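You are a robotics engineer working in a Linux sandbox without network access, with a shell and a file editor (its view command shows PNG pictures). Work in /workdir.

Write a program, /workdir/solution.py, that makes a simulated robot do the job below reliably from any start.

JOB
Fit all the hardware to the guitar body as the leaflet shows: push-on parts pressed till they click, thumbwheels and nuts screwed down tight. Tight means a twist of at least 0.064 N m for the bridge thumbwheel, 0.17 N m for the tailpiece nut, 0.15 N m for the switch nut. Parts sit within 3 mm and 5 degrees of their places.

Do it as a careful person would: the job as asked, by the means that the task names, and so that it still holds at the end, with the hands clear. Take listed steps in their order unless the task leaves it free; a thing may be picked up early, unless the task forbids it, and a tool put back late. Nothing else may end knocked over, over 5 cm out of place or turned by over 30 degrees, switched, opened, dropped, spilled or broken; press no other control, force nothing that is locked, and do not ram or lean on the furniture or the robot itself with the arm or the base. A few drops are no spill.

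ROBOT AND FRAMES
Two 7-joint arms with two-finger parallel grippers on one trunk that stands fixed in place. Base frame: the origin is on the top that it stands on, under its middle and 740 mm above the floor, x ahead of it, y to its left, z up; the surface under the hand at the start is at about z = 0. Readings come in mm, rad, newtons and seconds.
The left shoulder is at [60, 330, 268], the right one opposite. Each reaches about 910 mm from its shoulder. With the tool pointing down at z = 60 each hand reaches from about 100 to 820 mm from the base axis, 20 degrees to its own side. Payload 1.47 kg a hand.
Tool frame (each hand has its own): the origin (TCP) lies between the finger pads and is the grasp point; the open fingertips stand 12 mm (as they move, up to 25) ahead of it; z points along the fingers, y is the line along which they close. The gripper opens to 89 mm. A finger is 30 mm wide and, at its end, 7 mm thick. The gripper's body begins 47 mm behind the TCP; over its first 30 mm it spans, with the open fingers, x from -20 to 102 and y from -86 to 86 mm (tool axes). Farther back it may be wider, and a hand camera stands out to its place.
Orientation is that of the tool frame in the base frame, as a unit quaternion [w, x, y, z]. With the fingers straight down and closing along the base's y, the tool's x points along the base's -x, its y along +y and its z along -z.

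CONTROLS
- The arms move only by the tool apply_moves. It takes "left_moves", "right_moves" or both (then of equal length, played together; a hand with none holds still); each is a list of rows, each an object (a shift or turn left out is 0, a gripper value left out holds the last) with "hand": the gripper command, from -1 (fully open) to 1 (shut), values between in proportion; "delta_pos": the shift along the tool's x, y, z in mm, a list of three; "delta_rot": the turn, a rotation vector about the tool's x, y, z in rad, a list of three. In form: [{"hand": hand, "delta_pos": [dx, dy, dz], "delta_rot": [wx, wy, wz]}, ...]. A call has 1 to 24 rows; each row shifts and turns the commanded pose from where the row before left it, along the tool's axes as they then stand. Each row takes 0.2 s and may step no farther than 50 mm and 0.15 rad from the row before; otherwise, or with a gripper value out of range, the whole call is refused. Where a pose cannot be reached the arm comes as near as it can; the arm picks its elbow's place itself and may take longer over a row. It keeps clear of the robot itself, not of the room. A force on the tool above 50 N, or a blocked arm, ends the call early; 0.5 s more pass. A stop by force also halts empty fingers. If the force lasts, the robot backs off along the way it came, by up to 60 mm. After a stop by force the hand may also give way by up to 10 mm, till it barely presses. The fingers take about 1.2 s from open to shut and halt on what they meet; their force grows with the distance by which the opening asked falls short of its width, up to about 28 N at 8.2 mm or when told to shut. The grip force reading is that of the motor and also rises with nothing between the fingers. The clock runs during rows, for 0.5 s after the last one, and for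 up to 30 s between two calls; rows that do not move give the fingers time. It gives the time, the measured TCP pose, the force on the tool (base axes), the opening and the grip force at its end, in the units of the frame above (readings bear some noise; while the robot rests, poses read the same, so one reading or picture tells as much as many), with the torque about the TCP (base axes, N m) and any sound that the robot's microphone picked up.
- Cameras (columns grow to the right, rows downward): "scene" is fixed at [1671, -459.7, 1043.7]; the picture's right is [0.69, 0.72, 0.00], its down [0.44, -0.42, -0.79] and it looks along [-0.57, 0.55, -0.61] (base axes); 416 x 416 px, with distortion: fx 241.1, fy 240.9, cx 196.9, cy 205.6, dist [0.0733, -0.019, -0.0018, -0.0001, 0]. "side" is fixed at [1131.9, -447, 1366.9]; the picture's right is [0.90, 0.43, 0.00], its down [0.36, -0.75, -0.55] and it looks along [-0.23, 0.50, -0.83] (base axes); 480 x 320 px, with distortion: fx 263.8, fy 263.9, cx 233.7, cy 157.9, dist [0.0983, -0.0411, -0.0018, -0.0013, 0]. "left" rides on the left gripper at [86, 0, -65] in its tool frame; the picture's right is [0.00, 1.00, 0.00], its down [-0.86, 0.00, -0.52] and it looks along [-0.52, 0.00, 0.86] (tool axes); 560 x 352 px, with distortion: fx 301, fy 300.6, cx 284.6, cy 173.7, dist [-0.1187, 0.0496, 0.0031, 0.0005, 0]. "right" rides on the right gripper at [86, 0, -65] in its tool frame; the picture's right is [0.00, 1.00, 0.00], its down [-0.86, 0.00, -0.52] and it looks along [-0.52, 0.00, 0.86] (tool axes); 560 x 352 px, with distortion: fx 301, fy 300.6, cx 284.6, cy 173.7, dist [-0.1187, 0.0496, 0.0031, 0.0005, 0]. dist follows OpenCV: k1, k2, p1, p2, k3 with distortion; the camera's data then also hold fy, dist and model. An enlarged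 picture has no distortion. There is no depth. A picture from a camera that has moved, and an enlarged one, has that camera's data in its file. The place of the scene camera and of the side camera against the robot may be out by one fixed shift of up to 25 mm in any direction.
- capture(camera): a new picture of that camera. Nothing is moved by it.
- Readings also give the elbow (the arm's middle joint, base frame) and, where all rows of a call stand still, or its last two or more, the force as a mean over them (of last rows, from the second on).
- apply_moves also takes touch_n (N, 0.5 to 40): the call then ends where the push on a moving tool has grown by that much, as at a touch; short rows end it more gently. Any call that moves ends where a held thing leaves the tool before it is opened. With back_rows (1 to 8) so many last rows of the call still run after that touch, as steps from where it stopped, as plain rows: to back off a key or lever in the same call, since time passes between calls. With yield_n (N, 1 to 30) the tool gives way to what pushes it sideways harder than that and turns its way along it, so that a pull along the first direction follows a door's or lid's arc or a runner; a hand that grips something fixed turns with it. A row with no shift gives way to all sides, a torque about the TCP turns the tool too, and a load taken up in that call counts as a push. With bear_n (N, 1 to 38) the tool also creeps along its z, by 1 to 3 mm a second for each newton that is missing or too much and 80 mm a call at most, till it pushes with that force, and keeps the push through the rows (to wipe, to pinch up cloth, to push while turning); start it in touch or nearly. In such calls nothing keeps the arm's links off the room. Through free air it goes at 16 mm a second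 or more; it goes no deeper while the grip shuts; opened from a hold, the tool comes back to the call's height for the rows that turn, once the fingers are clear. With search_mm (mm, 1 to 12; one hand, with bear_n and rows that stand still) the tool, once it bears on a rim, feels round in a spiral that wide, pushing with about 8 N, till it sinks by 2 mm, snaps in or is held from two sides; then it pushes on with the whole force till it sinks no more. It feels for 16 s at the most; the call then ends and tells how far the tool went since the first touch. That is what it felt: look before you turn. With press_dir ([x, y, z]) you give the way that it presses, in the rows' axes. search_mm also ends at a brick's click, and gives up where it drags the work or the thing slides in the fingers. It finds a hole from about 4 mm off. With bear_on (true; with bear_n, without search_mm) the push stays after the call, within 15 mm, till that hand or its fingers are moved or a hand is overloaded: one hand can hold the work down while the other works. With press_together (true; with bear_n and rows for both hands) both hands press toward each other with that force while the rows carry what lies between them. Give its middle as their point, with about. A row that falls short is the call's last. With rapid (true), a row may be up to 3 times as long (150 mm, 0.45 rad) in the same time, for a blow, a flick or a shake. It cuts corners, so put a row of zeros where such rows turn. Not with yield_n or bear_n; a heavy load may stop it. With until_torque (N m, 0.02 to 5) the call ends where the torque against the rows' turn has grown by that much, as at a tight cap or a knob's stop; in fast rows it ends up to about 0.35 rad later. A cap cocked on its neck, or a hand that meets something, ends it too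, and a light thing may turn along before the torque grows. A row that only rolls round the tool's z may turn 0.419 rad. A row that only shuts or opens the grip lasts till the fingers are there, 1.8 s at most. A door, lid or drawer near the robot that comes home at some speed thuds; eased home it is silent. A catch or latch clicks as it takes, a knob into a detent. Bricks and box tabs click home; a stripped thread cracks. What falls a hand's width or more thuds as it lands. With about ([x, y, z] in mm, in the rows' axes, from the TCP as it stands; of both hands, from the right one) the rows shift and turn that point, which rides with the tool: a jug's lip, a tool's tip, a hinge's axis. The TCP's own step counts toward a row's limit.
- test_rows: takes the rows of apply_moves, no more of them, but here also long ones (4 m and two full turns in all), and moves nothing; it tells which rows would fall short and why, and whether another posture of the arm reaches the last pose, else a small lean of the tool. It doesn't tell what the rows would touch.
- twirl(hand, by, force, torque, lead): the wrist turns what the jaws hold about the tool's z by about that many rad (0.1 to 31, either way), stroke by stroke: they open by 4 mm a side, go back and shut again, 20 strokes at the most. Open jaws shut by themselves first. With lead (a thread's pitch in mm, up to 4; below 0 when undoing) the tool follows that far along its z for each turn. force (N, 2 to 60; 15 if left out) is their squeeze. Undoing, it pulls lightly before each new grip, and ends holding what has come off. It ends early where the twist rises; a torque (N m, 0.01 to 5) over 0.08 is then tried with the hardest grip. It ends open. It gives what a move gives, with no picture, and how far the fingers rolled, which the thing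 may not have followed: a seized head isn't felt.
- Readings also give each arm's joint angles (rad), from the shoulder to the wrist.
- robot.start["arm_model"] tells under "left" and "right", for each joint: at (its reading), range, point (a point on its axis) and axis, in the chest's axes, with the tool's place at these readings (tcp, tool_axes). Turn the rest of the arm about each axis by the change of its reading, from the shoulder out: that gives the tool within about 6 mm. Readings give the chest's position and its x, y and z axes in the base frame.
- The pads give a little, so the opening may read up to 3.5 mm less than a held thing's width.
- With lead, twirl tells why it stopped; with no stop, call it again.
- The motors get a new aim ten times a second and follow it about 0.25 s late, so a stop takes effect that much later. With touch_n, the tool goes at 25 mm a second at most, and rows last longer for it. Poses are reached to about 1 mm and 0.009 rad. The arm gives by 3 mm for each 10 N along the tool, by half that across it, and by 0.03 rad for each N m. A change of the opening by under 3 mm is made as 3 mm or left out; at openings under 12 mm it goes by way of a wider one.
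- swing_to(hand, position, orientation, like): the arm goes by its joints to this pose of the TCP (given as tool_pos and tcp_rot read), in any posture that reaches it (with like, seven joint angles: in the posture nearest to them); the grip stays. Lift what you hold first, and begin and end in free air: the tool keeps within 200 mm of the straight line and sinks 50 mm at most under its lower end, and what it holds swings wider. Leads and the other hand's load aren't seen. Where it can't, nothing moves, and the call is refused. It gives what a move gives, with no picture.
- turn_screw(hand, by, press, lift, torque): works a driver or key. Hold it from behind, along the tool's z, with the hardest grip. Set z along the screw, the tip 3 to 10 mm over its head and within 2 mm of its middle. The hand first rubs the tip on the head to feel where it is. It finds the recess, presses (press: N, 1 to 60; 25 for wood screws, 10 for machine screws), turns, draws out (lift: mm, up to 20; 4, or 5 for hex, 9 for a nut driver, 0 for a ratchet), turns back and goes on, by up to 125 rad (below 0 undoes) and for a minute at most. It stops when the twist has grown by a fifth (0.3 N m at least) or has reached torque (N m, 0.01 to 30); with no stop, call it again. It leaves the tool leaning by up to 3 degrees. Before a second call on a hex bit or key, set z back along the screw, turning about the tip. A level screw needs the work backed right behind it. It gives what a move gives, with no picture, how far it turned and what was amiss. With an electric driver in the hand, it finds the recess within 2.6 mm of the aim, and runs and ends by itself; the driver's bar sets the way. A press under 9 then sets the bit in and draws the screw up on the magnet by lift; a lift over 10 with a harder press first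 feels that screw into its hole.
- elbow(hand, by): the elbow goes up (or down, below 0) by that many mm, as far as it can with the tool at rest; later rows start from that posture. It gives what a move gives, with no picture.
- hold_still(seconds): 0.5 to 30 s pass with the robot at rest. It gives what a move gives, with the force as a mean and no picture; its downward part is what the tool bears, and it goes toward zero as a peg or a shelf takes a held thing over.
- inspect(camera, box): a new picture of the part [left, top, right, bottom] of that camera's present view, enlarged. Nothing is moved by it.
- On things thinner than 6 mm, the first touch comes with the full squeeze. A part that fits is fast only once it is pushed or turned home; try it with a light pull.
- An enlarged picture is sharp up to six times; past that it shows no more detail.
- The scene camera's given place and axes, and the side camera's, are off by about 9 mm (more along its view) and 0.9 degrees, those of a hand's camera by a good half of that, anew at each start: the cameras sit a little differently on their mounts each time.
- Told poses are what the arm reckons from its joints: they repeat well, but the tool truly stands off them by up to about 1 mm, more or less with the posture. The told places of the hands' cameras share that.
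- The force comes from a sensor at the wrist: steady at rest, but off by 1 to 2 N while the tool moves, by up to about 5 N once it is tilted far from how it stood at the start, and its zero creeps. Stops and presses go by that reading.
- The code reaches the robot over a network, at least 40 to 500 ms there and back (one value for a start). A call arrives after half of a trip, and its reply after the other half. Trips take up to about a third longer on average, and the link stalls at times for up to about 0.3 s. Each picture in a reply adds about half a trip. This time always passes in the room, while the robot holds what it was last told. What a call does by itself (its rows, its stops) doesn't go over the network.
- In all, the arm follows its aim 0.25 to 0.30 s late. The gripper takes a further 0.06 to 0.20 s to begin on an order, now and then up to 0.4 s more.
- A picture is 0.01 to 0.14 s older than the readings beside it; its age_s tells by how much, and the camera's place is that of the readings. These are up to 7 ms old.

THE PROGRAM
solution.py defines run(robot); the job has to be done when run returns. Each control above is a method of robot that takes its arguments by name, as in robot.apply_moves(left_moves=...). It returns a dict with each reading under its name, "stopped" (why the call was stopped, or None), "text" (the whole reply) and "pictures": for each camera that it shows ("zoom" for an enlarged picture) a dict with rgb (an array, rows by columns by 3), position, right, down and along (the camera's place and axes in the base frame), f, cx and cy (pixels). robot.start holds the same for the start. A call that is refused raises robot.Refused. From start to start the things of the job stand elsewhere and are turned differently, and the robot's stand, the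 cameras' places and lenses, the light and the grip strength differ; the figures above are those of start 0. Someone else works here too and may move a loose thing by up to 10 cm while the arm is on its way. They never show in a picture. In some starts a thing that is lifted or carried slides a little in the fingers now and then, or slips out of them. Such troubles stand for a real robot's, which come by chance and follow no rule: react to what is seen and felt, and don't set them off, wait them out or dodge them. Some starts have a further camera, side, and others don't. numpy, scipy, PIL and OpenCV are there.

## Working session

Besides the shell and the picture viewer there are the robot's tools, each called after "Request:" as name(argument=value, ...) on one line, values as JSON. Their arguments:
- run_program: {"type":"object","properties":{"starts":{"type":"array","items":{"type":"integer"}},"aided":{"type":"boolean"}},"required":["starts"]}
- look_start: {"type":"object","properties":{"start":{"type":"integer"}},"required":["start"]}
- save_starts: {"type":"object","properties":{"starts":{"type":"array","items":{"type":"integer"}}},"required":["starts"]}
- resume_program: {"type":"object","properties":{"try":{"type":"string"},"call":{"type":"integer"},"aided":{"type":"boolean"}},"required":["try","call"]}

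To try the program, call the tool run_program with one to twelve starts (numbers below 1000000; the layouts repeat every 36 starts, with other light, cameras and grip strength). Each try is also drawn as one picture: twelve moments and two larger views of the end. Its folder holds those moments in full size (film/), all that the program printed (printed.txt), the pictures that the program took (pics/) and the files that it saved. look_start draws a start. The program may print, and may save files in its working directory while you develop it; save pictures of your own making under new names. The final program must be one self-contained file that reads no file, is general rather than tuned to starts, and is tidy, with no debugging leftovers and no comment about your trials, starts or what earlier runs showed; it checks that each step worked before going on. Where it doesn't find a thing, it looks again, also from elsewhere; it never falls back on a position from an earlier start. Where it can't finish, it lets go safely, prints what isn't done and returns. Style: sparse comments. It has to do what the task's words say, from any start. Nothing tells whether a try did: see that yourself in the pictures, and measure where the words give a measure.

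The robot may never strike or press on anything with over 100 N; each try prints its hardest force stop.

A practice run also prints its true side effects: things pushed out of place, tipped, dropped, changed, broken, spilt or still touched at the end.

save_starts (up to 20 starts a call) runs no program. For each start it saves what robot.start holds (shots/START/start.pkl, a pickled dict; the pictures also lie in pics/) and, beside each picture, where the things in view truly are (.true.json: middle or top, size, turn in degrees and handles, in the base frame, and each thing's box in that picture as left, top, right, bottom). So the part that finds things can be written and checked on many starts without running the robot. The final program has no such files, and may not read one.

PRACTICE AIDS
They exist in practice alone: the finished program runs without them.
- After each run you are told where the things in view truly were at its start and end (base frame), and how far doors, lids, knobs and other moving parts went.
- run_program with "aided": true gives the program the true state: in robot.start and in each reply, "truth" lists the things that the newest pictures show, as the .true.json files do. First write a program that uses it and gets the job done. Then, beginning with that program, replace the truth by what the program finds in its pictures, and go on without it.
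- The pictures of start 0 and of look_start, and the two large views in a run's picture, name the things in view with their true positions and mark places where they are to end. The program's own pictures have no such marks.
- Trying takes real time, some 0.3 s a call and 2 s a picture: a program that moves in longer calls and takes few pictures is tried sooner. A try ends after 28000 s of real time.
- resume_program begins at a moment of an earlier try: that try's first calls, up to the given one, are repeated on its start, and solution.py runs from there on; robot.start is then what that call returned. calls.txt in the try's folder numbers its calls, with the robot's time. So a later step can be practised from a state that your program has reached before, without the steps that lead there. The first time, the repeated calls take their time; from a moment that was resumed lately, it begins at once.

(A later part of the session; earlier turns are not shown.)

```bash
cd /workdir && ls runs/034_start160 && cat nt.sh log.sh && ./nt.sh 034_start160 0 2000 | head -220 | cut -c1-200
```

```text
calls.txt
film
film.png
log.pkl
out.txt
pics
printed.txt
solution.py
#!/bin/bash
# nt.sh RUN from to [grep -v pattern]: notes only
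awk -v a=$2 -v b=$3 '{ if (match($0,/#[0-9]+/)) n=substr($0,RSTART+1,RLENGTH-1)+0; if (n>=a && n<=b) print }' /workdir/runs/$1/out.txt | grep -v '^  #' | sed -E 's/array//g; s/ +/ /g; s/\[ /[/g' | grep -v "${4:-zzzz}" | cut -c1-140
#!/bin/bash
# log.sh RUN from to : calls and notes between call numbers
f=$(ls -d /workdir/runs/*$1* | head -1)/out.txt
awk -v a=$2 -v b=$3 '{ if (match($0,/#[0-9]+/)) n=substr($0,RSTART+1,RLENGTH-1)+0; if (n>=a && n<=b) print }' $f | sed -E "s/apply_moves /mv/; s/swing_to /sw/; s/\{'position[^}]*\}//; s/, 'press_dir[^]]*\]//; s/ t=[0-9]+//; s/ Mz=[-0-9.]+//; s/ g=0\.[0-9]//; s/ e=[-0-9./]+//; s/\{'touch_n': 4\}/T/; s/array//g; s/ +/ /g; s/, /,/g" | sed -E "s/\['stops so far[^]]*\]//" | cut -c1-200
#50 == thumbwheel [-76. -37. 42.6]
#50 lead thumbwheel [574. 314.65 -14.23] 0.66
#52 above [(0.7, ([576., 315., -8.])), (0.7, ([576., 315., -8.])), (0.69, ([576., 315., -7.]))]
#52 grip own 0.0 crowd 0.01 clash 0.0 strain 0.06 roll 1.08
#57 identify thumbwheel 0.4 [0.43 0.36 0.18 0.18 0.81] [575.16 313.8 3.75] tilt 0.0
#57 lead thumbwheel [464.31 316.08 -1.99] 0.62
#61 above [(0.57, ([464., 312., -3.])), (0.54, ([464., 313., 16.])), (0.5, ([463., 313., 13.]))]
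#61 grip own 0.0 crowd 0.07 clash 0.0 strain 0.0 roll -0.22
#65 identify thumbwheel 0.48 [0.71 0.41 0.32 0.31 0.44] [462.64 311.91 11.75] tilt 0.0
#65 lead thumbwheel [647.63 -278.32 6.89] 0.55
#70 above [(0.63, ([644., -284., 8.])), (0.63, ([644., -284., 7.])), (0.63, ([644., -284., 7.]))]
#70 grip own 0.6 crowd 2.02 clash 0.0 strain 0.02 roll -0.61
#74 identify thumbwheel 0.48 [0.39 0.35 0.45 0.25 0.32] [644.22 -283.59 3.75] tilt 0.0
#74 lead thumbwheel [529. 121.04 8.49] 0.54
#77 above [(0.53, ([537., 136., 28.])), (0.44, ([535., 137., 12.])), (0.4, ([534., 130., 18.]))]
#77 grip own 0.6 crowd 0.42 clash 0.0 strain 0.06 roll -1.05
#81 identify thumbwheel 0.42 [0.42 0.34 0.35 0.25 0.34] [535.68 136.82 21.75] tilt 0.0
#81 lead thumbwheel [651.58 -298.32 6.89] 0.53
#84 above [(0.66, ([644., -281., 6.])), (0.59, ([648., -302., 4.])), (0.59, ([648., -302., 3.]))]
#84 grip own 0.6 crowd 2.0 clash 0.0 strain 0.01 roll -0.35
#88 identify thumbwheel 0.48 [0.41 0.36 0.28 0.25 0.41] [643.13 -280.11 3.75] tilt 0.0
#88 grip own 0.15 crowd 4.76 clash 0.0 strain 0.02 roll -0.58
#91 identify thumbwheel 0.46 [0.33 0.34 0.46 0.27 0.34] [647.67 -303.18 3.75] tilt 0.0
#91 lead thumbwheel [534.11 137.73 37.59] 0.52
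#95 above [(0.56, ([536., 136., 35.])), (0.55, ([537., 135., 29.])), (0.49, ([536., 137., 51.]))]
#95 grip own 0.6 crowd 0.64 clash 0.0 strain 0.06 roll -1.05
#99 identify thumbwheel 0.43 [0.45 0.28 0.25 0.26 0.37] [536.45 135.05 29.75] tilt 0.0
#99 grip own 0.6 crowd 3.52 clash 0.0 strain 0.01 roll -0.5
#104 identify thumbwheel 0.35 [0.31 0.21 0.23 0.23 0.23] [535.21 121.35 29.75] tilt 0.0
#107 find guitar [517.7 -29.86 0. ] 0.87
#126 lead thumbwheel [463.8 251.74 13.93] 0.67
#128 above [(0.54, ([465., 255., 16.])), (0.54, ([465., 255., 16.])), (0.52, ([466., 257., 6.]))]
#128 grip own 0.0 crowd 0.1 clash 0.0 strain 0.0 roll 0.18
#132 identify thumbwheel 0.53 [0.71 0.49 0.33 0.33 0.49] [464.83 254.97 15.96] tilt 0.0
#132 lead thumbwheel [369.92 262.04 11.96] 0.67
#135 above [(0.73, ([372., 260., 3.])), (0.73, ([349., 241., -1.])), (0.66, ([371., 262., 18.]))]
#135 grip own 0.6 crowd 5.88 clash 0.0 strain 1.07 roll -0.64
#139 identify thumbwheel 0.57 [0.33 0.31 0.31 0.19 0.3 ] [369.27 261.76 19.1 ] tilt 1.57
#139 grip own 0.6 crowd 8.36 clash 0.0 strain 2.06 roll 2.54
#144 identify thumbwheel 0.56 [0.32 0.32 0.18 0.18 0.35] [348.43 240.69 7.04] tilt 1.58
#144 lead thumbwheel [647.21 -313.84 15.23] 0.65
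#148 above [(0.6, ([649., -312., 22.])), (0.58, ([648., -313., 25.])), (0.56, ([649., -312., 18.]))]
#148 grip own 0.6 crowd 3.03 clash 0.0 strain 0.14 roll -1.66
#152 identify thumbwheel 0.52 [0.2 0.3 0.37 0.21 0.23] [647.87 -312.72 19.1 ] tilt 1.57
#152 grip own 0.15 crowd 5.16 clash 0.0 strain 0.0 roll -0.01
#157 identify thumbwheel 0.44 [0.22 0.22 0.15 0.15 0.27] [662.01 -327.46 11.1 ] tilt 1.57
#157 lead thumbwheel [489.8 20.33 46.88] 0.65
#160 above [(0.51, ([517., 37., 43.])), (0.51, ([517., 37., 41.])), (0.45, ([491., 20., 38.]))]
#160 grip own 0.0 crowd 2.21 clash 0.0 strain 0.25 roll -2.22
#164 identify thumbwheel 0.42 [0.23 0.27 0.31 0.17 0.26] [515.72 36.43 61.1 ] tilt 1.57
#164 grip own 0.6 crowd 5.2 clash 7.02 strain 0.04 roll 0.88
#169 identify thumbwheel 0.47 [0.19 0.26 0.27 0.15 0.3 ] [492.15 19.41 53.1 ] tilt 1.57
#169 lead thumbwheel [542.49 -245.89 49.35] 0.64
#172 above [(0.63, ([546., -264., 71.])), (0.63, ([564., -269., 69.])), (0.61, ([564., -269., 69.]))]
#172 grip own 0.6 crowd 5.02 clash 0.0 strain 0.07 roll 1.18
#176 identify thumbwheel 0.47 [0.3 0.31 0.2 0.2 0.31] [544.45 -264.8 19.1 ] tilt 1.57
#176 grip own 0.0 crowd 4.7 clash 0.0 strain 0.07 roll 1.17
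#179 identify thumbwheel 0.48 [0.28 0.3 0.16 0.16 0.32] [571.09 -272.35 19.1 ] tilt 1.57
#179 lead thumbwheel [531.22 12.99 48.51] 0.64
#182 above [(0.59, ([542., 22., 56.])), (0.51, ([542., 22., 57.])), (0.43, ([517., 35., 53.]))]
#182 grip own 0.6 crowd 2.81 clash 0.0 strain 0.24 roll -2.19
#186 identify thumbwheel 0.4 [0.23 0.27 0.35 0.19 0.33] [543.01 22.31 37.1 ] tilt 1.57
#186 grip own 0.15 crowd 4.77 clash 0.0 strain 0.23 roll -2.16
#189 identify thumbwheel 0.48 [0.25 0.2 0.25 0.17 0.29] [519.06 36.86 37.1 ] tilt 1.57
#189 lead thumbwheel [520.48 37.26 33.36] 0.57
#192 above [(0.72, ([517., 38., 15.])), (0.6, ([517., 38., 39.])), (0.57, ([519., 38., 36.]))]
#192 grip own 0.0 crowd 1.03 clash 0.0 strain 0.04 roll 0.89
#196 identify thumbwheel 0.46 [0.24 0.28 0.3 0.17 0.26] [516.43 37.73 37.1 ] tilt 1.57
#196 grip own 0.15 crowd 4.09 clash 2.93 strain 0.25 roll -2.25
#201 identify thumbwheel 0.24 [0.25 0.27 0.27 0.15 0.31] [542.6 58.8 37.1] tilt 1.57
#201 lead thumbwheel [534.77 82.02 16.93] 0.57
#204 above [(0.59, ([533., 80., 29.])), (0.55, ([540., 87., 29.])), (0.54, ([540., 87., 28.]))]
#204 grip own 0.6 crowd 3.64 clash 8.61 strain 0.04 roll 0.84
#208 identify thumbwheel 0.49 [0.33 0.24 0.32 0.21 0.31] [534.38 81.28 37.1 ] tilt 1.57
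#208 grip own 0.6 crowd 3.64 clash 8.73 strain 0.03 roll -0.71
#213 identify thumbwheel 0.39 [0.29 0.19 0.15 0.15 0.23] [541.14 86.06 41.36] tilt 1.58
#216 find guitar [517.79 -30.07 0. ] 0.87
#235 lead thumbwheel [381.96 271.37 21.23] 0.7
#237 above [(0.7, ([371., 262., 54.])), (0.7, ([371., 262., 53.])), (0.66, ([380., 271., 29.]))]
#237 grip own 0.6 crowd 5.29 clash 0.0 strain 0.21 roll -0.64
#241 identify thumbwheel 0.63 [0.36 0.35 0.37 0.23 0.37] [370.8 260.69 11.1 ] tilt 1.57
#241 grip own 0.6 crowd 8.18 clash 0.0 strain 0.77 roll 2.44
Trying again: something is in the way of the fingers at the thumbwheel.
#250 above [(0.79, ([347., 239., -3.])), (0.74, ([372., 260., 1.])), (0.61, ([370., 260., 48.]))]
#250 grip own 0.6 crowd 8.26 clash 0.0 strain 2.18 roll 2.55
#254 identify thumbwheel 0.55 [0.36 0.27 0.16 0.16 0.35] [347.55 243.46 19.1 ] tilt 1.57
#254 grip own 0.6 crowd 5.76 clash 0.0 strain 1.12 roll -0.64
#259 identify thumbwheel 0.57 [0.31 0.33 0.26 0.15 0.34] [371. 259.57 11.1 ] tilt 1.57
#263 lead thumbwheel [339.34 235.21 16.34] 0.74
#265 above [(0.74, ([357., 247., 6.])), (0.64, ([340., 238., 7.])), (0.63, ([362., 254., 43.]))]
#265 grip own 0.6 crowd 8.47 clash 0.0 strain 1.52 roll 2.51
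#269 identify thumbwheel 0.59 [0.37 0.34 0.18 0.18 0.31] [365.27 256.42 11.1 ] tilt 1.57
#269 grip own 0.6 crowd 6.4 clash 0.0 strain 2.76 roll -0.6
#274 identify thumbwheel 0.54 [0.31 0.32 0.24 0.14 0.32] [339.43 234.45 11.1 ] tilt 1.57
#274 lead thumbwheel [386.43 343.28 21.25] 0.57
#277 above [(0.53, ([386., 346., 37.])), (0.53, ([386., 346., 36.])), (0.52, ([386., 346., 36.]))]
#277 grip own 0.6 crowd 4.25 clash 0.0 strain 0.0 roll -0.05
#281 identify thumbwheel 0.27 [0.11 0.11 0.08 0.08 0.09] [387.22 346.28 29.1 ] tilt 1.57
#281 grip own 0.6 crowd 1.75 clash 0.0 strain 0.0 roll 0.01
#284 identify thumbwheel 0.25 [0.13 0.07 0.06 0.06 0.07] [395.39 328.27 11.1 ] tilt 1.57
#284 lead thumbwheel [386.42 396.96 14.24] 0.56
#287 above [(0.69, ([386., 398., 15.])), (0.68, ([386., 399., 30.])), (0.66, ([386., 399., 26.]))]
#287 grip own 0.6 crowd 2.34 clash 0.0 strain 0.0 roll -0.22
#291 identify thumbwheel 0.43 [0.22 0.16 0.17 0.17 0.16] [386.16 398.37 14.93] tilt 1.57
#291 grip own 0.15 crowd 2.11 clash 0.0 strain 0.01 roll 0.38
#296 identify thumbwheel 0.41 [0.39 0.35 0.48 0.27 0.35] [397.88 378.93 17.18] tilt 0.0
#296 lead thumbwheel [381.96 271.13 -0.01] 0.61
#299 above [(0.39, ([384., 271., 7.])), (0.32, ([379., 272., 10.])), (0.32, ([382., 275., 17.]))]
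#299 grip own 0.6 crowd 1.27 clash 0.0 strain 0.02 roll 0.68
#303 identify thumbwheel 0.34 [0.32 0.25 0.17 0.17 0.32] [382.84 269.63 11.75] tilt 0.0
#303 lead thumbwheel [465.11 230.36 40.71] 0.56
#306 above [(0.49, ([465., 255., 11.])), (0.48, ([463., 255., 36.])), (0.47, ([464., 259., 3.]))]
#306 grip own 0.0 crowd 0.1 clash 0.0 strain 0.04 roll -0.86
#310 identify thumbwheel 0.43 [0.7 0.46 0.28 0.27 0.39] [464.95 252.13 21.75] tilt 0.0
#310 lead thumbwheel [463.15 315.71 0.06] 0.49
#313 above [(0.59, ([465., 311., 13.])), (0.59, ([465., 311., 14.])), (0.55, ([465., 312., -3.]))]
#313 grip own 0.0 crowd 0.01 clash 0.0 strain 0.01 roll -0.48
#317 identify thumbwheel 0.46 [0.67 0.38 0.29 0.29 0.41] [464.6 311.41 15.74] tilt 0.0
#317 lead thumbwheel [571.75 316.31 -9.72] 0.46
#321 above [(0.69, ([575., 315., -8.])), (0.69, ([575., 315., -8.])), (0.68, ([575., 315., -7.]))]
#321 grip own 0.0 crowd 0.01 clash 0.0 strain 0.06 roll 1.08
#326 identify thumbwheel 0.4 [0.43 0.37 0.17 0.17 0.8 ] [575.34 313.92 3.75] tilt 0.0
#326 lead thumbwheel [636.67 -406.24 8.74] 0.45
#330 above [(0.58, ([637., -425., 10.])), (0.57, ([640., -405., 7.])), (0.57, ([640., -405., 6.]))]
#330 grip own 0.0 crowd 3.65 clash 0.0 strain 0.07 roll 1.21
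#334 identify thumbwheel 0.44 [0.4 0.16 0.25 0.25 0.21] [636.48 -425.99 11.75] tilt 0.0
#334 grip own 0.6 crowd 2.18 clash 0.0 strain 0.04 roll 0.9
#337 identify thumbwheel 0.44 [0.41 0.19 0.23 0.23 0.3 ] [639.32 -405.19 11.75] tilt 0.0
#337 lead thumbwheel [527.41 228.5 40.5 ] 0.43
#341 above [(0.29, ([516., 249., 38.])), (0.27, ([513., 256., 12.])), (0.27, ([516., 249., 28.]))]
#344 find guitar [517.85 -30.01 0. ] 0.87
#363 lead thumbwheel [519.68 -346.08 18.01] 0.57
#367 above [(0.61, ([545., -343., 21.])), (0.58, ([545., -343., 21.])), (0.57, ([529., -339., 28.]))]
#367 grip own 0.6 crowd 4.04 clash 0.0 strain 0.16 roll -1.8
#371 identify thumbwheel 0.48 [0.2 0.16 0.15 0.15 0.16] [545.6 -343.36 19.1 ] tilt 1.57
#371 grip own 0.6 crowd 4.82 clash 0.0 strain 0.08 roll 1.28
#376 identify thumbwheel 0.47 [0.21 0.18 0.16 0.16 0.19] [528.53 -339.47 19.1 ] tilt 1.57
#376 lead thumbwheel [428.96 -394.7 19.23] 0.57
#379 above [(0.48, ([427., -389., 26.])), (0.46, ([429., -396., 35.])), (0.46, ([429., -393., 7.]))]
#379 grip own 0.15 crowd 0.58 clash 0.0 strain 0.15 roll 1.75
#383 identify thumbwheel 0.43 [0.2 0.26 0.13 0.13 0.28] [429.69 -395.62 15.65] tilt 1.71
#383 grip own 0.0 crowd 2.73 clash 0.0 strain 0.01 roll 0.39
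#388 identify thumbwheel 0.45 [0.28 0.22 0.16 0.16 0.19] [456.57 -419.69 11.1 ] tilt 1.57
#388 lead thumbwheel [329.63 -180.61 48.18] 0.57
#391 above [(0.46, ([325., -199., 63.])), (0.42, ([325., -198., 63.])), (0.33, ([325., -206., 62.]))]
#391 grip own 0.6 crowd 3.22 clash 0.0 strain 0.82 roll -0.07
#395 identify thumbwheel 0.4 [0.31 0.31 0.23 0.22 0.32] [323.56 -202.13 11.1 ] tilt 1.57
#395 lead thumbwheel [544.06 152.41 52.36] 0.57
#399 above [(0.66, ([534., 131., 48.])), (0.66, ([547., 140., 53.])), (0.62, ([532., 144., 64.]))]
#399 grip own 0.6 crowd 5.24 clash 1.59 strain 0.18 roll -1.88
#403 identify thumbwheel 0.7 [0.28 0.28 0.24 0.33 0.36] [532.33 131.8 37.1 ] tilt 1.57
#403 grip own 0.6 crowd 4.99 clash 6.76 strain 0.18 roll -1.88
#407 free side [0.13 0. -0.01]
Trying again: something is in the way of the fingers at the thumbwheel.
#415 above [(0.84, ([530., 133., 45.])), (0.78, ([530., 133., 45.])), (0.52, ([543., 123., 47.]))]
#415 grip own 0.6 crowd 5.68 clash 2.96 strain 0.0 roll 0.09
#419 identify thumbwheel 0.7 [0.47 0.39 0.3 0.41 0.38] [530.3 133.21 37.1 ] tilt 1.57
#419 grip own 0.6 crowd 5.3 clash 4.68 strain 0.0 roll 0.08
#425 free side [-0.18 0.09 0.03]
Trying again: something is in the way of the fingers at the thumbwheel.
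#433 above [(0.84, ([526., 137., 44.])), (0.58, ([526., 137., 33.])), (0.43, ([538., 135., 52.]))]
#433 grip own 0.6 crowd 5.1 clash 0.74 strain 0.0 roll 0.09
#437 identify thumbwheel 0.74 [0.29 0.43 0.25 0.34 0.35] [525.93 137.24 37.1 ] tilt 1.57
#437 grip own 0.6 crowd 4.77 clash 2.8 strain 0.0 roll 0.08
#444 free side [0. -0.01 0.01]
Trying again: something is in the way of the fingers at the thumbwheel.
#451 above [(0.84, ([536., 133., 43.])), (0.79, ([536., 133., 45.])), (0.58, ([546., 136., 38.]))]
#451 grip own 0.6 crowd 6.37 clash 5.73 strain 0.01 roll 0.37
#455 identify thumbwheel 0.79 [0.47 0.39 0.26 0.36 0.36] [535.92 133.5 37.1 ] tilt 1.57
#455 grip own 0.6 crowd 6.12 clash 7.55 strain 0.46 roll 0.35
#460 free side [-0.23 -0.11 -0.03]
Trying again: something is in the way of the fingers at the thumbwheel.
#465 lead thumbwheel [463.92 251.65 14.04] 0.51
#469 above [(0.57, ([464., 255., 25.])), (0.56, ([464., 255., 25.])), (0.54, ([465., 257., -3.]))]
#469 grip own 0.0 crowd 0.05 clash 0.0 strain 0.06 roll -1.13
#473 identify thumbwheel 0.44 [0.69 0.43 0.3 0.3 0.45] [462.74 256.23 11.75] tilt 0.0
#473 lead thumbwheel [637. -428.7 7.67] 0.43
#477 above [(0.59, ([639., -403., 9.])), (0.59, ([637., -424., 10.])), (0.59, ([637., -424., 10.]))]
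#477 grip own 0.6 crowd 2.6 clash 0.0 strain 0.02 roll 0.64
#481 identify thumbwheel 0.44 [0.34 0.19 0.22 0.22 0.3 ] [639.91 -402.94 21.75] tilt 0.0
#481 grip own 0.15 crowd 4.23 clash 0.0 strain 0.07 roll 1.2
#486 identify thumbwheel 0.44 [0.4 0.25 0.24 0.24 0.26] [635.79 -423.72 11.75] tilt 0.0
#486 lead thumbwheel [585.77 -420.81 10.97] 0.43
#489 above [(0.6, ([587., -416., 10.])), (0.6, ([587., -416., 11.])), (0.59, ([587., -416., 10.]))]
#489 grip own 0.15 crowd 2.7 clash 0.0 strain 0.07 roll -1.16
#493 identify thumbwheel 0.49 [0.42 0.32 0.28 0.28 0.35] [586.61 -416.37 11.75] tilt 0.0
#493 grip own 0.6 crowd 0.95 clash 0.0 strain 0.07 roll -1.2
#496 identify thumbwheel 0.42 [0.37 0.25 0.19 0.19 0.28] [590.78 -395.1 3.75] tilt 0.0
#496 lead thumbwheel [474.63 146.09 9.09] 0.39
#500 above [(0.27, ([472., 140., 34.])), (0.24, ([472., 139., 21.])), (0.23, ([471., 142., 27.]))]
#500 lead thumbwheel [589.56 338.04 6.13] 0.38
#502 above [(0.65, ([574., 313., -12.])), (0.22, ([590., 338., 27.])), (0.21, ([590., 337., 17.]))]
#502 grip own 0.0 crowd 0.03 clash 0.0 strain 0.06 roll 1.08
#506 identify thumbwheel 0.42 [0.45 0.42 0.22 0.22 0.8 ] [574.54 312.16 3.75] tilt 0.0
#506 lead thumbwheel [588.61 -401.04 12.71] 0.38
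#510 above [(0.6, ([590., -398., 9.])), (0.6, ([590., -398., 9.])), (0.6, ([590., -398., 4.]))]
#510 grip own 0.6 crowd 0.94 clash 0.0 strain 0.04 roll -0.94
#514 identify thumbwheel 0.43 [0.4 0.24 0.22 0.22 0.18] [589.87 -398.03 3.75] tilt 0.0
#514 grip own 0.0 crowd 2.65 clash 0.0 strain 0.07 roll -1.14
#517 identify thumbwheel 0.48 [0.41 0.22 0.28 0.28 0.31] [587.49 -417.97 11.75] tilt 0.0
#520 find guitar [520.56 -30.3 0. ] 0.88
#539 lead thumbwheel [553.43 146.74 13.44] 0.61
#541 above [(0.76, ([538., 142., 31.])), (0.69, ([528., 136., 24.])), (0.65, ([547., 142., 14.]))]
#541 grip own 0.6 crowd 5.27 clash 6.95 strain 0.08 roll -1.24
#545 identify thumbwheel 0.5 [0.33 0.3 0.31 0.17 0.36] [539.15 144.29 37.1 ] tilt 1.57
#545 grip own 0.6 crowd 4.39 clash 5.83 strain 0.13 roll -1.6
#550 identify thumbwheel 0.74 [0.2 0.36 0.25 0.35 0.36] [528.67 137.58 37.1 ] tilt 1.57
#550 grip own 0.6 crowd 4.64 clash 3.18 strain 0.13 roll -1.6
#554 free side [0.23 -0.12 0.01]
Trying again: something is in the way of the fingers at the thumbwheel.
#562 above [(0.85, ([524., 140., 44.])), (0.84, ([524., 140., 44.])), (0.66, ([508., 143., 45.]))]
#562 grip own 0.6 crowd 6.97 clash 0.68 strain 0.13 roll -1.64
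#566 identify thumbwheel 0.78 [0.35 0.33 0.21 0.29 0.34] [523.27 140.15 37.1 ] tilt 1.57
#566 grip own 0.6 crowd 6.43 clash 3.47 strain 0.11 roll 1.47
#571 free side [-0.16 0.07 0. ]
Trying again: something is in the way of the fingers at the thumbwheel.
#579 above [(0.8, ([519., 142., 42.])), (0.71, ([519., 142., 40.])), (0.66, ([535., 143., 45.]))]
#579 grip own 0.6 crowd 5.62 clash 0.0 strain 0.13 roll -1.63
#583 identify thumbwheel 0.79 [0.37 0.32 0.18 0.25 0.34] [517.16 143.16 37.1 ] tilt 1.57
#583 grip own 0.6 crowd 5.1 clash 0.0 strain 0.13 roll -1.63
```

View /workdir/runs/034_start160/film.png

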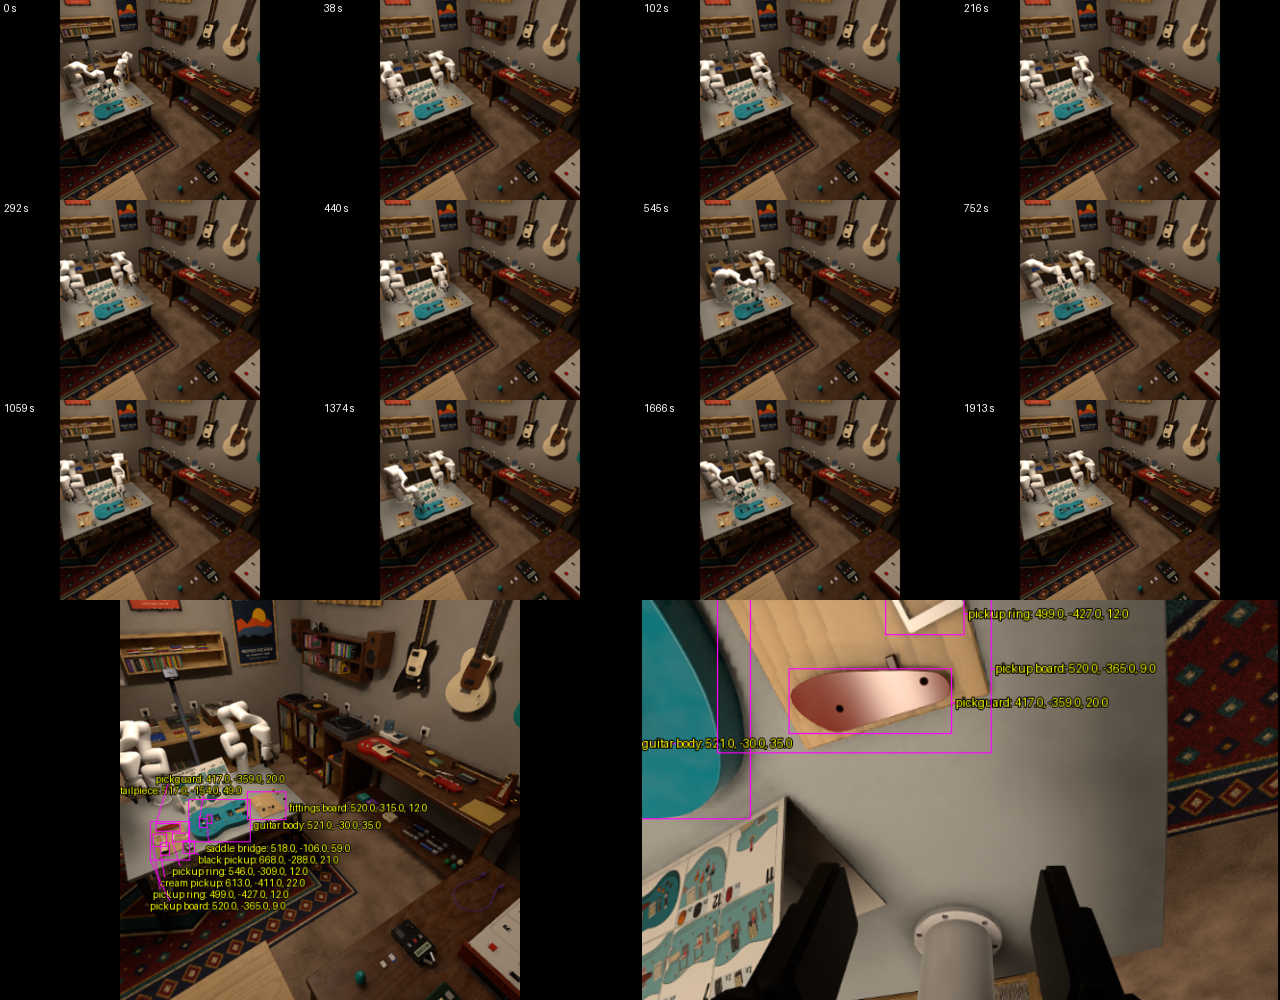

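```bash
cd /workdir && ./nt.sh 034_start160 583 2000 'lead\|above' | head -90 | cut -c1-160; grep -n "leant" runs/034_start160/out.txt | head; grep STOP runs/034_start160/out.txt | grep -v "touch\|twist" | cut -c1-250
```

```text
#583 identify thumbwheel 0.79 [0.37 0.32 0.18 0.25 0.34] [517.16 143.16 37.1 ] tilt 1.57
#583 grip own 0.6 crowd 5.1 clash 0.0 strain 0.13 roll -1.63
#588 free side [0.24 0.02 -0.01]
Trying again: something is in the way of the fingers at the thumbwheel.
#595 grip own 0.6 crowd 2.8 clash 0.0 strain 0.12 roll 1.52
#599 identify thumbwheel 0.8 [0.35 0.32 0.2 0.27 0.37] [506.7 148.86 37.1 ] tilt 1.57
#599 grip own 0.6 crowd 2.68 clash 0.0 strain 0.11 roll 1.51
#606 guitar [519.42 -29.89 -0.4 ] 88.53 support 0.84
#608 set down 42.186207803850586
#616 grip own 0.6 crowd 1.92 clash 0.0 strain 0.13 roll 1.64
#620 identify thumbwheel 0.78 [0.39 0.22 0.19 0.27 0.19] [438.63 -36.24 53.1 ] tilt 1.57
#620 grip own 0.6 crowd 1.73 clash 0.0 strain 0.13 roll 1.63
#630 guitar [519.71 -30.56 -0. ] 88.91 support 0.92
#632 set down 42.57163720570762
#638 grip own 0.0 crowd 0.09 clash 0.0 strain 0.0 roll -0.12
#642 identify thumbwheel 0.92 [0.41 0.17 0.33 0.39 0.16] [440.82 -42.45 45.75] tilt 0.0
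#642 grip own 0.0 crowd 0.1 clash 0.0 strain 0.0 roll -0.12
#650 held [0.13 0.33 -0.19] -0.0 0.94 [0.72 0.38 -0.71] 0.01 0.94
#650 guitar [520.02 -30.74 -0.29] 88.9 support 0.8
#653 probe [0. 0.] off [0.34 0.05] proud 0.8
#663 guitar [520.4 -30.52 -0.24] 89.05 support 0.83
#663 check proud [-0.01 -0. 0.86] support 0.66 colour 0.0
#663 == tailpiece [-124. 0. 42.4]
#667 grip own 0.15 crowd 1.27 clash 0.0 strain 0.0 roll -0.13
#671 identify tailpiece 0.87 [0.19] [438.86 377.11 14.65] tilt 0.0
#671 grip own 0.15 crowd 1.36 clash 0.0 strain 0.0 roll -0.13
#679 guitar [518.79 -29.29 -0.13] 88.5 support 0.81
#681 set down 42.31020762136727
#688 grip own 0.0 crowd 0.49 clash 0.0 strain 0.04 roll 0.9
#692 identify tailpiece 0.84 [0.25] [440.19 -35.9 48.65] tilt 0.0
#692 grip own 0.0 crowd 0.44 clash 0.0 strain 0.04 roll 0.9
#700 held [0.39 0.43 0.89] -0.0 0.8 [0.87 0.53 0.39] 0.0 0.81
#700 guitar [520.22 -30.47 -0.78] 89.04 support 0.87
#703 probe [0. 0.] off [-0.91 0.4 ] proud -0.7
#708 guitar [519.97 -30.67 -0.42] 89.0 support 0.85
#708 check proud [0.14 0.24 -1.06] support 0.7 colour 1.0
#708 == tailpiece nut [-124. 41. 55.5]
#712 grip own 0.0 crowd 0.02 clash 0.0 strain 0.0 roll 0.18
#716 identify tailpiece nut 0.71 [0.49 0.47 0.32 0.32 0.45] [463.87 255.22 16. ] tilt 0.0
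#716 grip own 0.0 crowd 0.07 clash 0.0 strain 0.0 roll 0.18
#725 held [-0.79 0.57 -1.23] 0.0 0.6 [-2.54 0.52 0.35] -0.01 0.62
#725 guitar [520.15 -29.67 -0.01] 88.59 support 0.82
#728 probe [-2.9 -2.76] off [0.1 4.07] proud 6.4
#730 probe [0. 0.] off [0.25 0.74] proud 2.5
#739 guitar [519.99 -29.93 -0.38] 88.87 support 0.85
#739 check proud [0.02 0.1 5.77] support 0.88 colour 1.0
#751 guitar [518.84 -30.84 -0.17] 89.26 support 0.82
#751 check proud [-0.12 0.11 -1.68] support 0.87 colour 0.01
#751 == tailpiece nut [-124. -41. 55.5]
#756 grip own 0.0 crowd 0.05 clash 0.0 strain 0.06 roll 1.08
#761 identify tailpiece nut 0.5 [0.46 0.35 0.4 0.26 0.82] [574.8 316.88 8. ] tilt 0.0
#765 grip own 0.6 crowd 1.92 clash 0.0 strain 0.0 roll 0.17
#769 identify tailpiece nut 0.43 [0.52 0.26 0.29 0.29 0.23] [585.93 -417.14 30.52] tilt 0.0
#769 grip own 0.6 crowd 0.62 clash 0.0 strain 0.04 roll -0.93
#774 identify tailpiece nut 0.43 [0.43 0.26 0.24 0.24 0.24] [588.72 -398.31 30.17] tilt 0.0
#779 grip own 0.0 crowd 0.04 clash 0.0 strain 0.01 roll -0.48
#783 identify tailpiece nut 0.69 [0.46 0.4 0.31 0.3 0.42] [463.26 311.08 16. ] tilt 0.0
#783 grip own 0.0 crowd 0.09 clash 0.0 strain 0.0 roll -0.21
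Trying again: the left hand was stopped on its way (stopped in row 3 (left hand): the held thing left the tool; the commanded pose is now th
#792 grip own 0.0 crowd 0.03 clash 0.0 strain 0.01 roll -0.48
#796 identify tailpiece nut 0.72 [0.46 0.4 0.3 0.3 0.44] [461.4 311.61 16. ] tilt 0.0
#796 grip own 0.0 crowd 0.13 clash 0.0 strain 0.0 roll -0.22
#804 guitar [518.92 -29.79 -0.25] 88.45 support 0.82
#806 set down 42.35807710481134
#813 grip own 0.0 crowd 0.18 clash 0.0 strain 0.0 roll 0.13
#817 identify tailpiece nut 0.85 [0.55 0.5 0.37 0.37 0.53] [439.8 -38.26 50. ] tilt 0.0
#817 grip own 0.0 crowd 0.18 clash 0.0 strain 0.0 roll 0.13
#825 held [0.12 0.22 0.06] -0.0 0.71 [0. 0.22 0.11] -0.01 0.72
#825 guitar [519.95 -30.48 -0.34] 88.79 support 0.82
#828 probe [0.95 -3.88] off [-0.21 4.01] proud 5.2
#830 probe [0. 0.] off [-0.2 -0.21] proud 1.1
#842 guitar [520.12 -30.39 -0.43] 88.94 support 0.87
#842 check proud [-0.15 0.06 -0.77] support 0.87 colour 1.0
#842 == bridge [-76. 0. 51.2]
#846 grip own 0.15 crowd 0.68 clash 0.0 strain 0.05 roll 0.99
#850 identify bridge 0.79 [0.21] [356.73 248.33 12.8 ] tilt 0.11
#850 grip own 0.15 crowd 0.76 clash 0.0 strain 0.05 roll 0.99
#859 held [-1.03 -0.52 -0.31] 0.0 0.7 [-2.03 -0.55 0.78] -0.01 0.73
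#859 guitar [520.28 -29.45 -0.26] 88.51 support 0.89
#862 probe [0. 0.] off [0.18 0.43] proud 2.4
#863 eased 1.7
#873 pressed 9 heard False proud 2.0
#878 guitar [520.26 -29.71 0.09] 88.46 support 0.86
#878 check proud [-0.02 -0.1 0.82] support 0.82 colour 1.0
Not done: cream pickup not fitted; black pickup not fitted; pickup ring not fitted; pickup ring not fitted; pickguard not fitted; switch was
  #789 t=1634 apply_moves l  p=[463.4, 311.2, 116.7] F=[-0.3, 0.6, 0.6] Mz=0.01 w=0.0 g=12.6 e=563/0.0 STOP:row 3 the held thing left the tool 
```

```bash
cd /workdir && cat src/20_hand.py; sed -n 275,300p src/50_job.py
```

```text
# ---------------------------------------------------------------- hands

DOWN = np.diag([-1., 1., -1.])
CAMERA = Pose([86, 0, -65], np.array([[0, 1, 0], [-.8565, 0, -.5162], [-.5162, 0, .8565]]).T)
BULK = np.array([[x, y, z] for x, y, z in ((-20, 86, -47), (60, 86, -47), (115, 25, -70), (0, 60, -250), (-50, 0, -250))
                 for y in (y, -y)])
GIVE = np.array([[0.45, 0, 0.25], [0, 0.4, 0], [0.25, 0, 0.77]])  # mm / N: outward, across, up
WRIST, REACH, CRUISE = -247 * Z, 595, 165


class Trouble(Exception):
    pass


def down(yaw, pitch=0.):
    """Fingers down, the camera on the side opposite to `yaw`; `pitch` raises the camera."""
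    return turn(yaw * Z) @ turn(pitch * Y) @ DOWN


def plumb(pose):
    """Fingers down, closing along the same line as at that pose."""
    return down(heading(pose.R[:, 1]) - math.pi / 2)


def tip_depth(width):
    """How far the fingertips stand ahead of the TCP at this opening."""
    return float(np.interp(width, [0, 12, 24, 35, 45, 56, 67, 78, 89],
                           [24, 24.6, 24.7, 24.2, 23.3, 21.6, 19.1, 16, 12]))


def finger_ends(width):
    """The edges of the pads and shells at the ends of both fingers, in the tool's frame."""
    end = tip_depth(width)
    layers = [(oblong(29, 100, 2.4, (0, end - 50.7)), (0, 2)), (oblong(31, 100, 2.2, (0, end - 50)), (2, 7))]
    return Shape([np.array([[x, side * (width / 2 + y), z] for x, z in outline for y in span])
                  for side in (1, -1) for outline, span in layers], step=0.7, keep=lambda p: p[2] > end - 14)


def finger(side, width):
    """The faces of a body round one whole finger, in the tool's frame."""
    return faces([[x, side * (width / 2 + y), tip_depth(width) - back] for x in (15.5, -15.5)
                  for y, back in ((0, 0), (7, 0), (14, 12), (0, 70), (22, 70))])


class Hand:
    def __init__(self, robot, name):
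        self.robot, self.name = robot, name
        self.side = 1 if name == 'left' else -1
        self.model = {k: np.array(v) for k, v in robot.start['arm_model'][name].items()}
        self.chest = Pose(robot.start['chest position'], np.array(robot.start['chest axes']).T)
        self.shoulder = self.chest(self.model['point'][0])
        self.mount, self.white, self.heard = Pose(), np.ones(3), False
        self.load, self.held, self.span, self.zero = None, Pose(), 0., np.zeros(3)
        self.read(robot.start)
        self.lens = self.look()

    def read(self, reply):
        w, x, y, z = reply[self.name + '_tcp_rot']
        self.pose = Pose(reply[self.name + '_tool_pos'], Rotation.from_quat([x, y, z, w]).as_matrix())
        self.force, self.moment = np.array(reply[self.name + '_wrist_force']), np.array(reply[self.name + '_moment'])
        self.joints = np.array(reply[self.name + '_joint angles'])
        self.width = reply[self.name + '_grip_width']
        self.heard |= 'snap' in reply['text'] or 'click' in reply['text']
        return reply['stopped']

    def azimuth(self, point):
        return heading(np.subtract(point, self.shoulder))

    def roll(self, pose):
        """The wrist's angle from the middle of its range, for a tool that points roughly down."""
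        return wrap(heading(pose.R[:, 0] + np.cross(Z, pose.R[:, 1])) - self.azimuth(pose.p))

    def stretch(self, pose):
        """The distance from the shoulder to the wrist joint."""
        d = (pose(WRIST) - self.shoulder) @ pose.R
        return math.hypot(d[2], math.hypot(d[0], d[1]) - 76)

    def reaches(self, point, spare=0):
        return self.stretch(Pose([*point[:2], 90], DOWN)) < REACH - spare

    def strain(self, pose):
        """How awkward the pose is for the wrist and the elbow, and how near to the leaflet's stand."""
        roll = abs(self.roll(pose))
        x, y, z = pose(BULK).T
        stand = np.minimum(345 - 0.36 * z - x, 280 - np.abs(y + 20)).clip(0).max()
        stand += max(0, math.hypot(*pose.R[:2, 2]) - 0.5) * max(0, 510 - pose(WRIST)[0])  # a low forearm
        return 0.05 * roll ** 2 + 30 * max(0, roll - 2.6) + max(0, self.stretch(pose) - REACH) / 10 + stand / 20

    def eased(self, pose):
        """The pose, drawn toward the shoulder as far as a bent elbow needs."""
        while self.stretch(pose) > REACH:
            pose = pose.shifted(5 * unit(self.shoulder - pose(WRIST)))
        return pose

    def posture(self, pose):
        """Joint angles that reach the pose with the elbow up, and by how many mm they miss it."""
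        m = self.model

        def error(q):
            tool = Pose(m['tcp'], m['tool_axes'].T)
            for i in reversed(range(7)):
                R = turn(unit(m['axis'][i]) * (q[i] - m['at'][i]))
                tool = Pose(m['point'][i] - R @ m['point'][i], R) @ tool
            tool = self.chest @ tool
            return np.r_[tool.p - pose.p, 200 * turn_vector(tool.R @ pose.R.T), 3 * q[2], q[4]]

        low, high = m['range'].T + [[0.1], [-0.1]]
        best = min((least_squares(error, [-self.azimuth(pose.p), 0, 0, 1.8, 0, 1.3, q], bounds=(low, high), max_nfev=40)
                    for q in (-2, 0, 2)), key=lambda s: s.cost)
        return best.x.tolist(), np.linalg.norm(best.fun[:6])

    def rows(self, rows, **options):
        return self.read(self.robot.apply_moves(**{self.name + '_moves': rows}, **options))

    def go(self, *poses, step=40., **options):
        """Straight through the poses; returns why it stopped short, if it did."""
        rows, last = [], self.pose
        for pose in poses:
            spin = turn_vector(last.R.T @ pose.R)
            n = max(1, math.ceil(distance(pose.p, last.p) / step), math.ceil(np.linalg.norm(spin) / 0.145))
            for i in range(n):
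                shift = (pose.p - last.p) @ last.R @ turn(spin * i / n) / n
                rows.append({'delta_pos': shift.tolist(), 'delta_rot': (spin / n).tolist()})
            last = pose
        for i in range(0, len(rows), 24):
            stopped = self.rows(rows[i:i + 24], **options)
            if stopped:
                return stopped

    def rise(self, by):
        goal = self.pose.shifted(by * Z)
        if self.go(goal) and not self.load:
            self.go(goal)

    def glide(self, goal):
        """Straight to the pose, with the wrist turning the way that keeps it within its range."""
        start = self.pose
        spin = self.roll(goal) + self.azimuth(goal.p) - self.roll(start) - self.azimuth(start.p)
        lean = turn_vector(turn(-spin * Z) @ goal.R @ start.R.T)
        n = max(1, math.ceil(distance(goal.p, start.p) / 39), math.ceil(math.hypot(spin, np.linalg.norm(lean)) / 0.135))
        stopped = self.go(*(Pose(start.p + s * (goal.p - start.p), turn(s * spin * Z) @ turn(s * lean) @ start.R)
                            for s in np.arange(1, n + 1) / n))
        if stopped or apart(self.pose, goal) > 12:
            raise Trouble(f'the {self.name} hand was stopped on its way ({stopped})')

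    def feel(self, goal, step=1.5):
        """Gently to the pose, or as far as a touch; returns whether it touched."""
        self.zero = self.force
        return self.go(goal, step=step, touch_n=4)

    def bear(self, force):
        """Pushes straight down with that force: the arm gives sideways too, and would drag the work."""
        axes = turn(self.azimuth(self.pose.p) * Z)
        for _ in range(4):
            excess = self.force - self.zero - force * Z
            if np.linalg.norm(excess) < 2:
                return
            shift = 0.85 * axes @ GIVE @ axes.T @ excess
            n = math.ceil(np.linalg.norm(shift) / 3)
            self.rows([{'delta_pos': (shift @ self.pose.R / n).tolist()}] * n + [{}])

    def free_side(self):
        """Toward the other finger from the one that stands on something."""
        self.bear(0)
        rest = self.moment
        self.bear(9)
        way = np.sign((self.moment - rest) @ self.pose.R[:, 0])
        note('free side', (self.moment - rest) @ self.pose.R)
        self.bear(0)
        return way * self.pose.R[:, 1]

    def travel(self, goal):
        """Up, across by the joints, and down."""
        if distance(self.pose.p[:2], goal.p[:2]) > 60 or apart(Pose(goal.p, self.pose.R), goal) > 40:
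            if self.pose.p[2] < CRUISE - 5:
                self.rise(CRUISE - self.pose.p[2])
            self.swing(Pose([*goal.p[:2], max(goal.p[2], CRUISE)], goal.R))
        if apart(self.pose, goal) > 2:
            self.go(goal)
        if apart(self.pose, goal) > 5:
            raise Trouble(f'the {self.name} hand was stopped on its way')

    def swing(self, goal):
        x, y, z, w = Rotation.from_matrix(goal.R).as_quat().tolist()
        try:
            self.read(self.robot.swing_to(hand=self.name, position=goal.p.tolist(), orientation=[w, x, y, z],
                                          like=self.posture(goal)[0]))
        except self.robot.Refused:
            raise Trouble(f'the {self.name} hand finds no way to {goal.p.round()}')

    def open_to(self, width):
        self.rows([{'hand': float(np.clip(1 - width / 44.5, -1, 1))}])

    def shut(self):
        self.rows([{'hand': 1.}])

    def view(self, picture):
        return View(picture, self.mount, [(self.pose, finger(side, self.width), 1.5) for side in (1, -1)], self.white)

    def look(self):
        return self.view(self.robot.capture(camera=self.name)['pictures'][self.name])

    def zoom(self, points, margin=6.):
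        """An enlarged picture of the points, with that many mm of room around them."""
        lens = self.lens
        lens.camera = self.pose @ CAMERA @ self.mount
        points = np.reshape(points, (-1, 3))
        uv = lens.project(points)
        low, high = uv.min(0), uv.max(0)
        scale = lens.scale(points.mean(0))
        half = (high - low) / 2 + margin * scale
        half = np.clip((half / lens.size).max(), scale / 8, None).clip(1 / 12, 0.49) * lens.size
        centre = np.clip((low + high) / 2, half, lens.size - half)
        box = np.r_[centre - half, centre + half].round().astype(int).tolist()
        return self.view(self.robot.inspect(camera=self.name, box=box)['pictures']['zoom'])

    def park(self):
        spot = Pose([380, 430 * self.side, 260], down(math.pi + 0.3 * self.side))
        if apart(self.pose, spot) > 20:
            self.travel(spot)

    def facing(self, point, R, away):
        """The tool's pose that has the point in the middle of the picture, that far away."""
        return self.eased(Pose(point - R @ CAMERA([0, -0.1 * away, away]), R))


def apart(a, b):
    return distance(a.p, b.p) + 100 * np.linalg.norm(turn_vector(a.R.T @ b.R))
        hand.open_to(width + 9)
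        hand.glide(Pose([*grip.p[:2], max(hand.pose.p[2], grip.p[2] + 30)], grip.R))
        if self.inside(grip.p) < -60:
            hand.go(Pose([*grip.p[:2], max(LOOSE + 28, grip.p[2] + 15)], grip.R))
        if hand.feel(grip, 3):
            hand.bear(0)
            if hand.pose.p[2] - grip.p[2] > 3.5 + max(0, -kind.hold):
                self.draw_clear(hand, kind, pose)
                raise Trouble(f'something is in the way of the fingers at the {kind.name}')
            if kind is WASHER:
                hand.bear(7)
            else:
                hand.rise(0.5 + tip_depth(width) - tip_depth(hand.width))
        hand.shut()
        if not -4.5 < hand.width - width < 5:
            raise Trouble(f'the {kind.name} was not gripped')
        reached = grip @ Pose(grip.inverse()(hand.pose.p) * [1, 0, 1])
        hand.load, hand.span, hand.held = kind, hand.width, reached.inverse() @ pose
        self.shunned.pop()
        self.emptied += [self.hint] * (self.inside(pose.p) < 0)
        for washer in washer_near(view, kind, pose):
            away = min((pose(kind.shape.P) - washer.p) * [1, 1, 0], key=np.linalg.norm)
            note('overhang', away)
            hand.go(hand.pose.shifted(unit(away) * max(0, WASHER.radius + 5 - np.linalg.norm(away)) + 0.5 * Z), step=3)

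    def draw_clear(self, hand, kind, pose):
```

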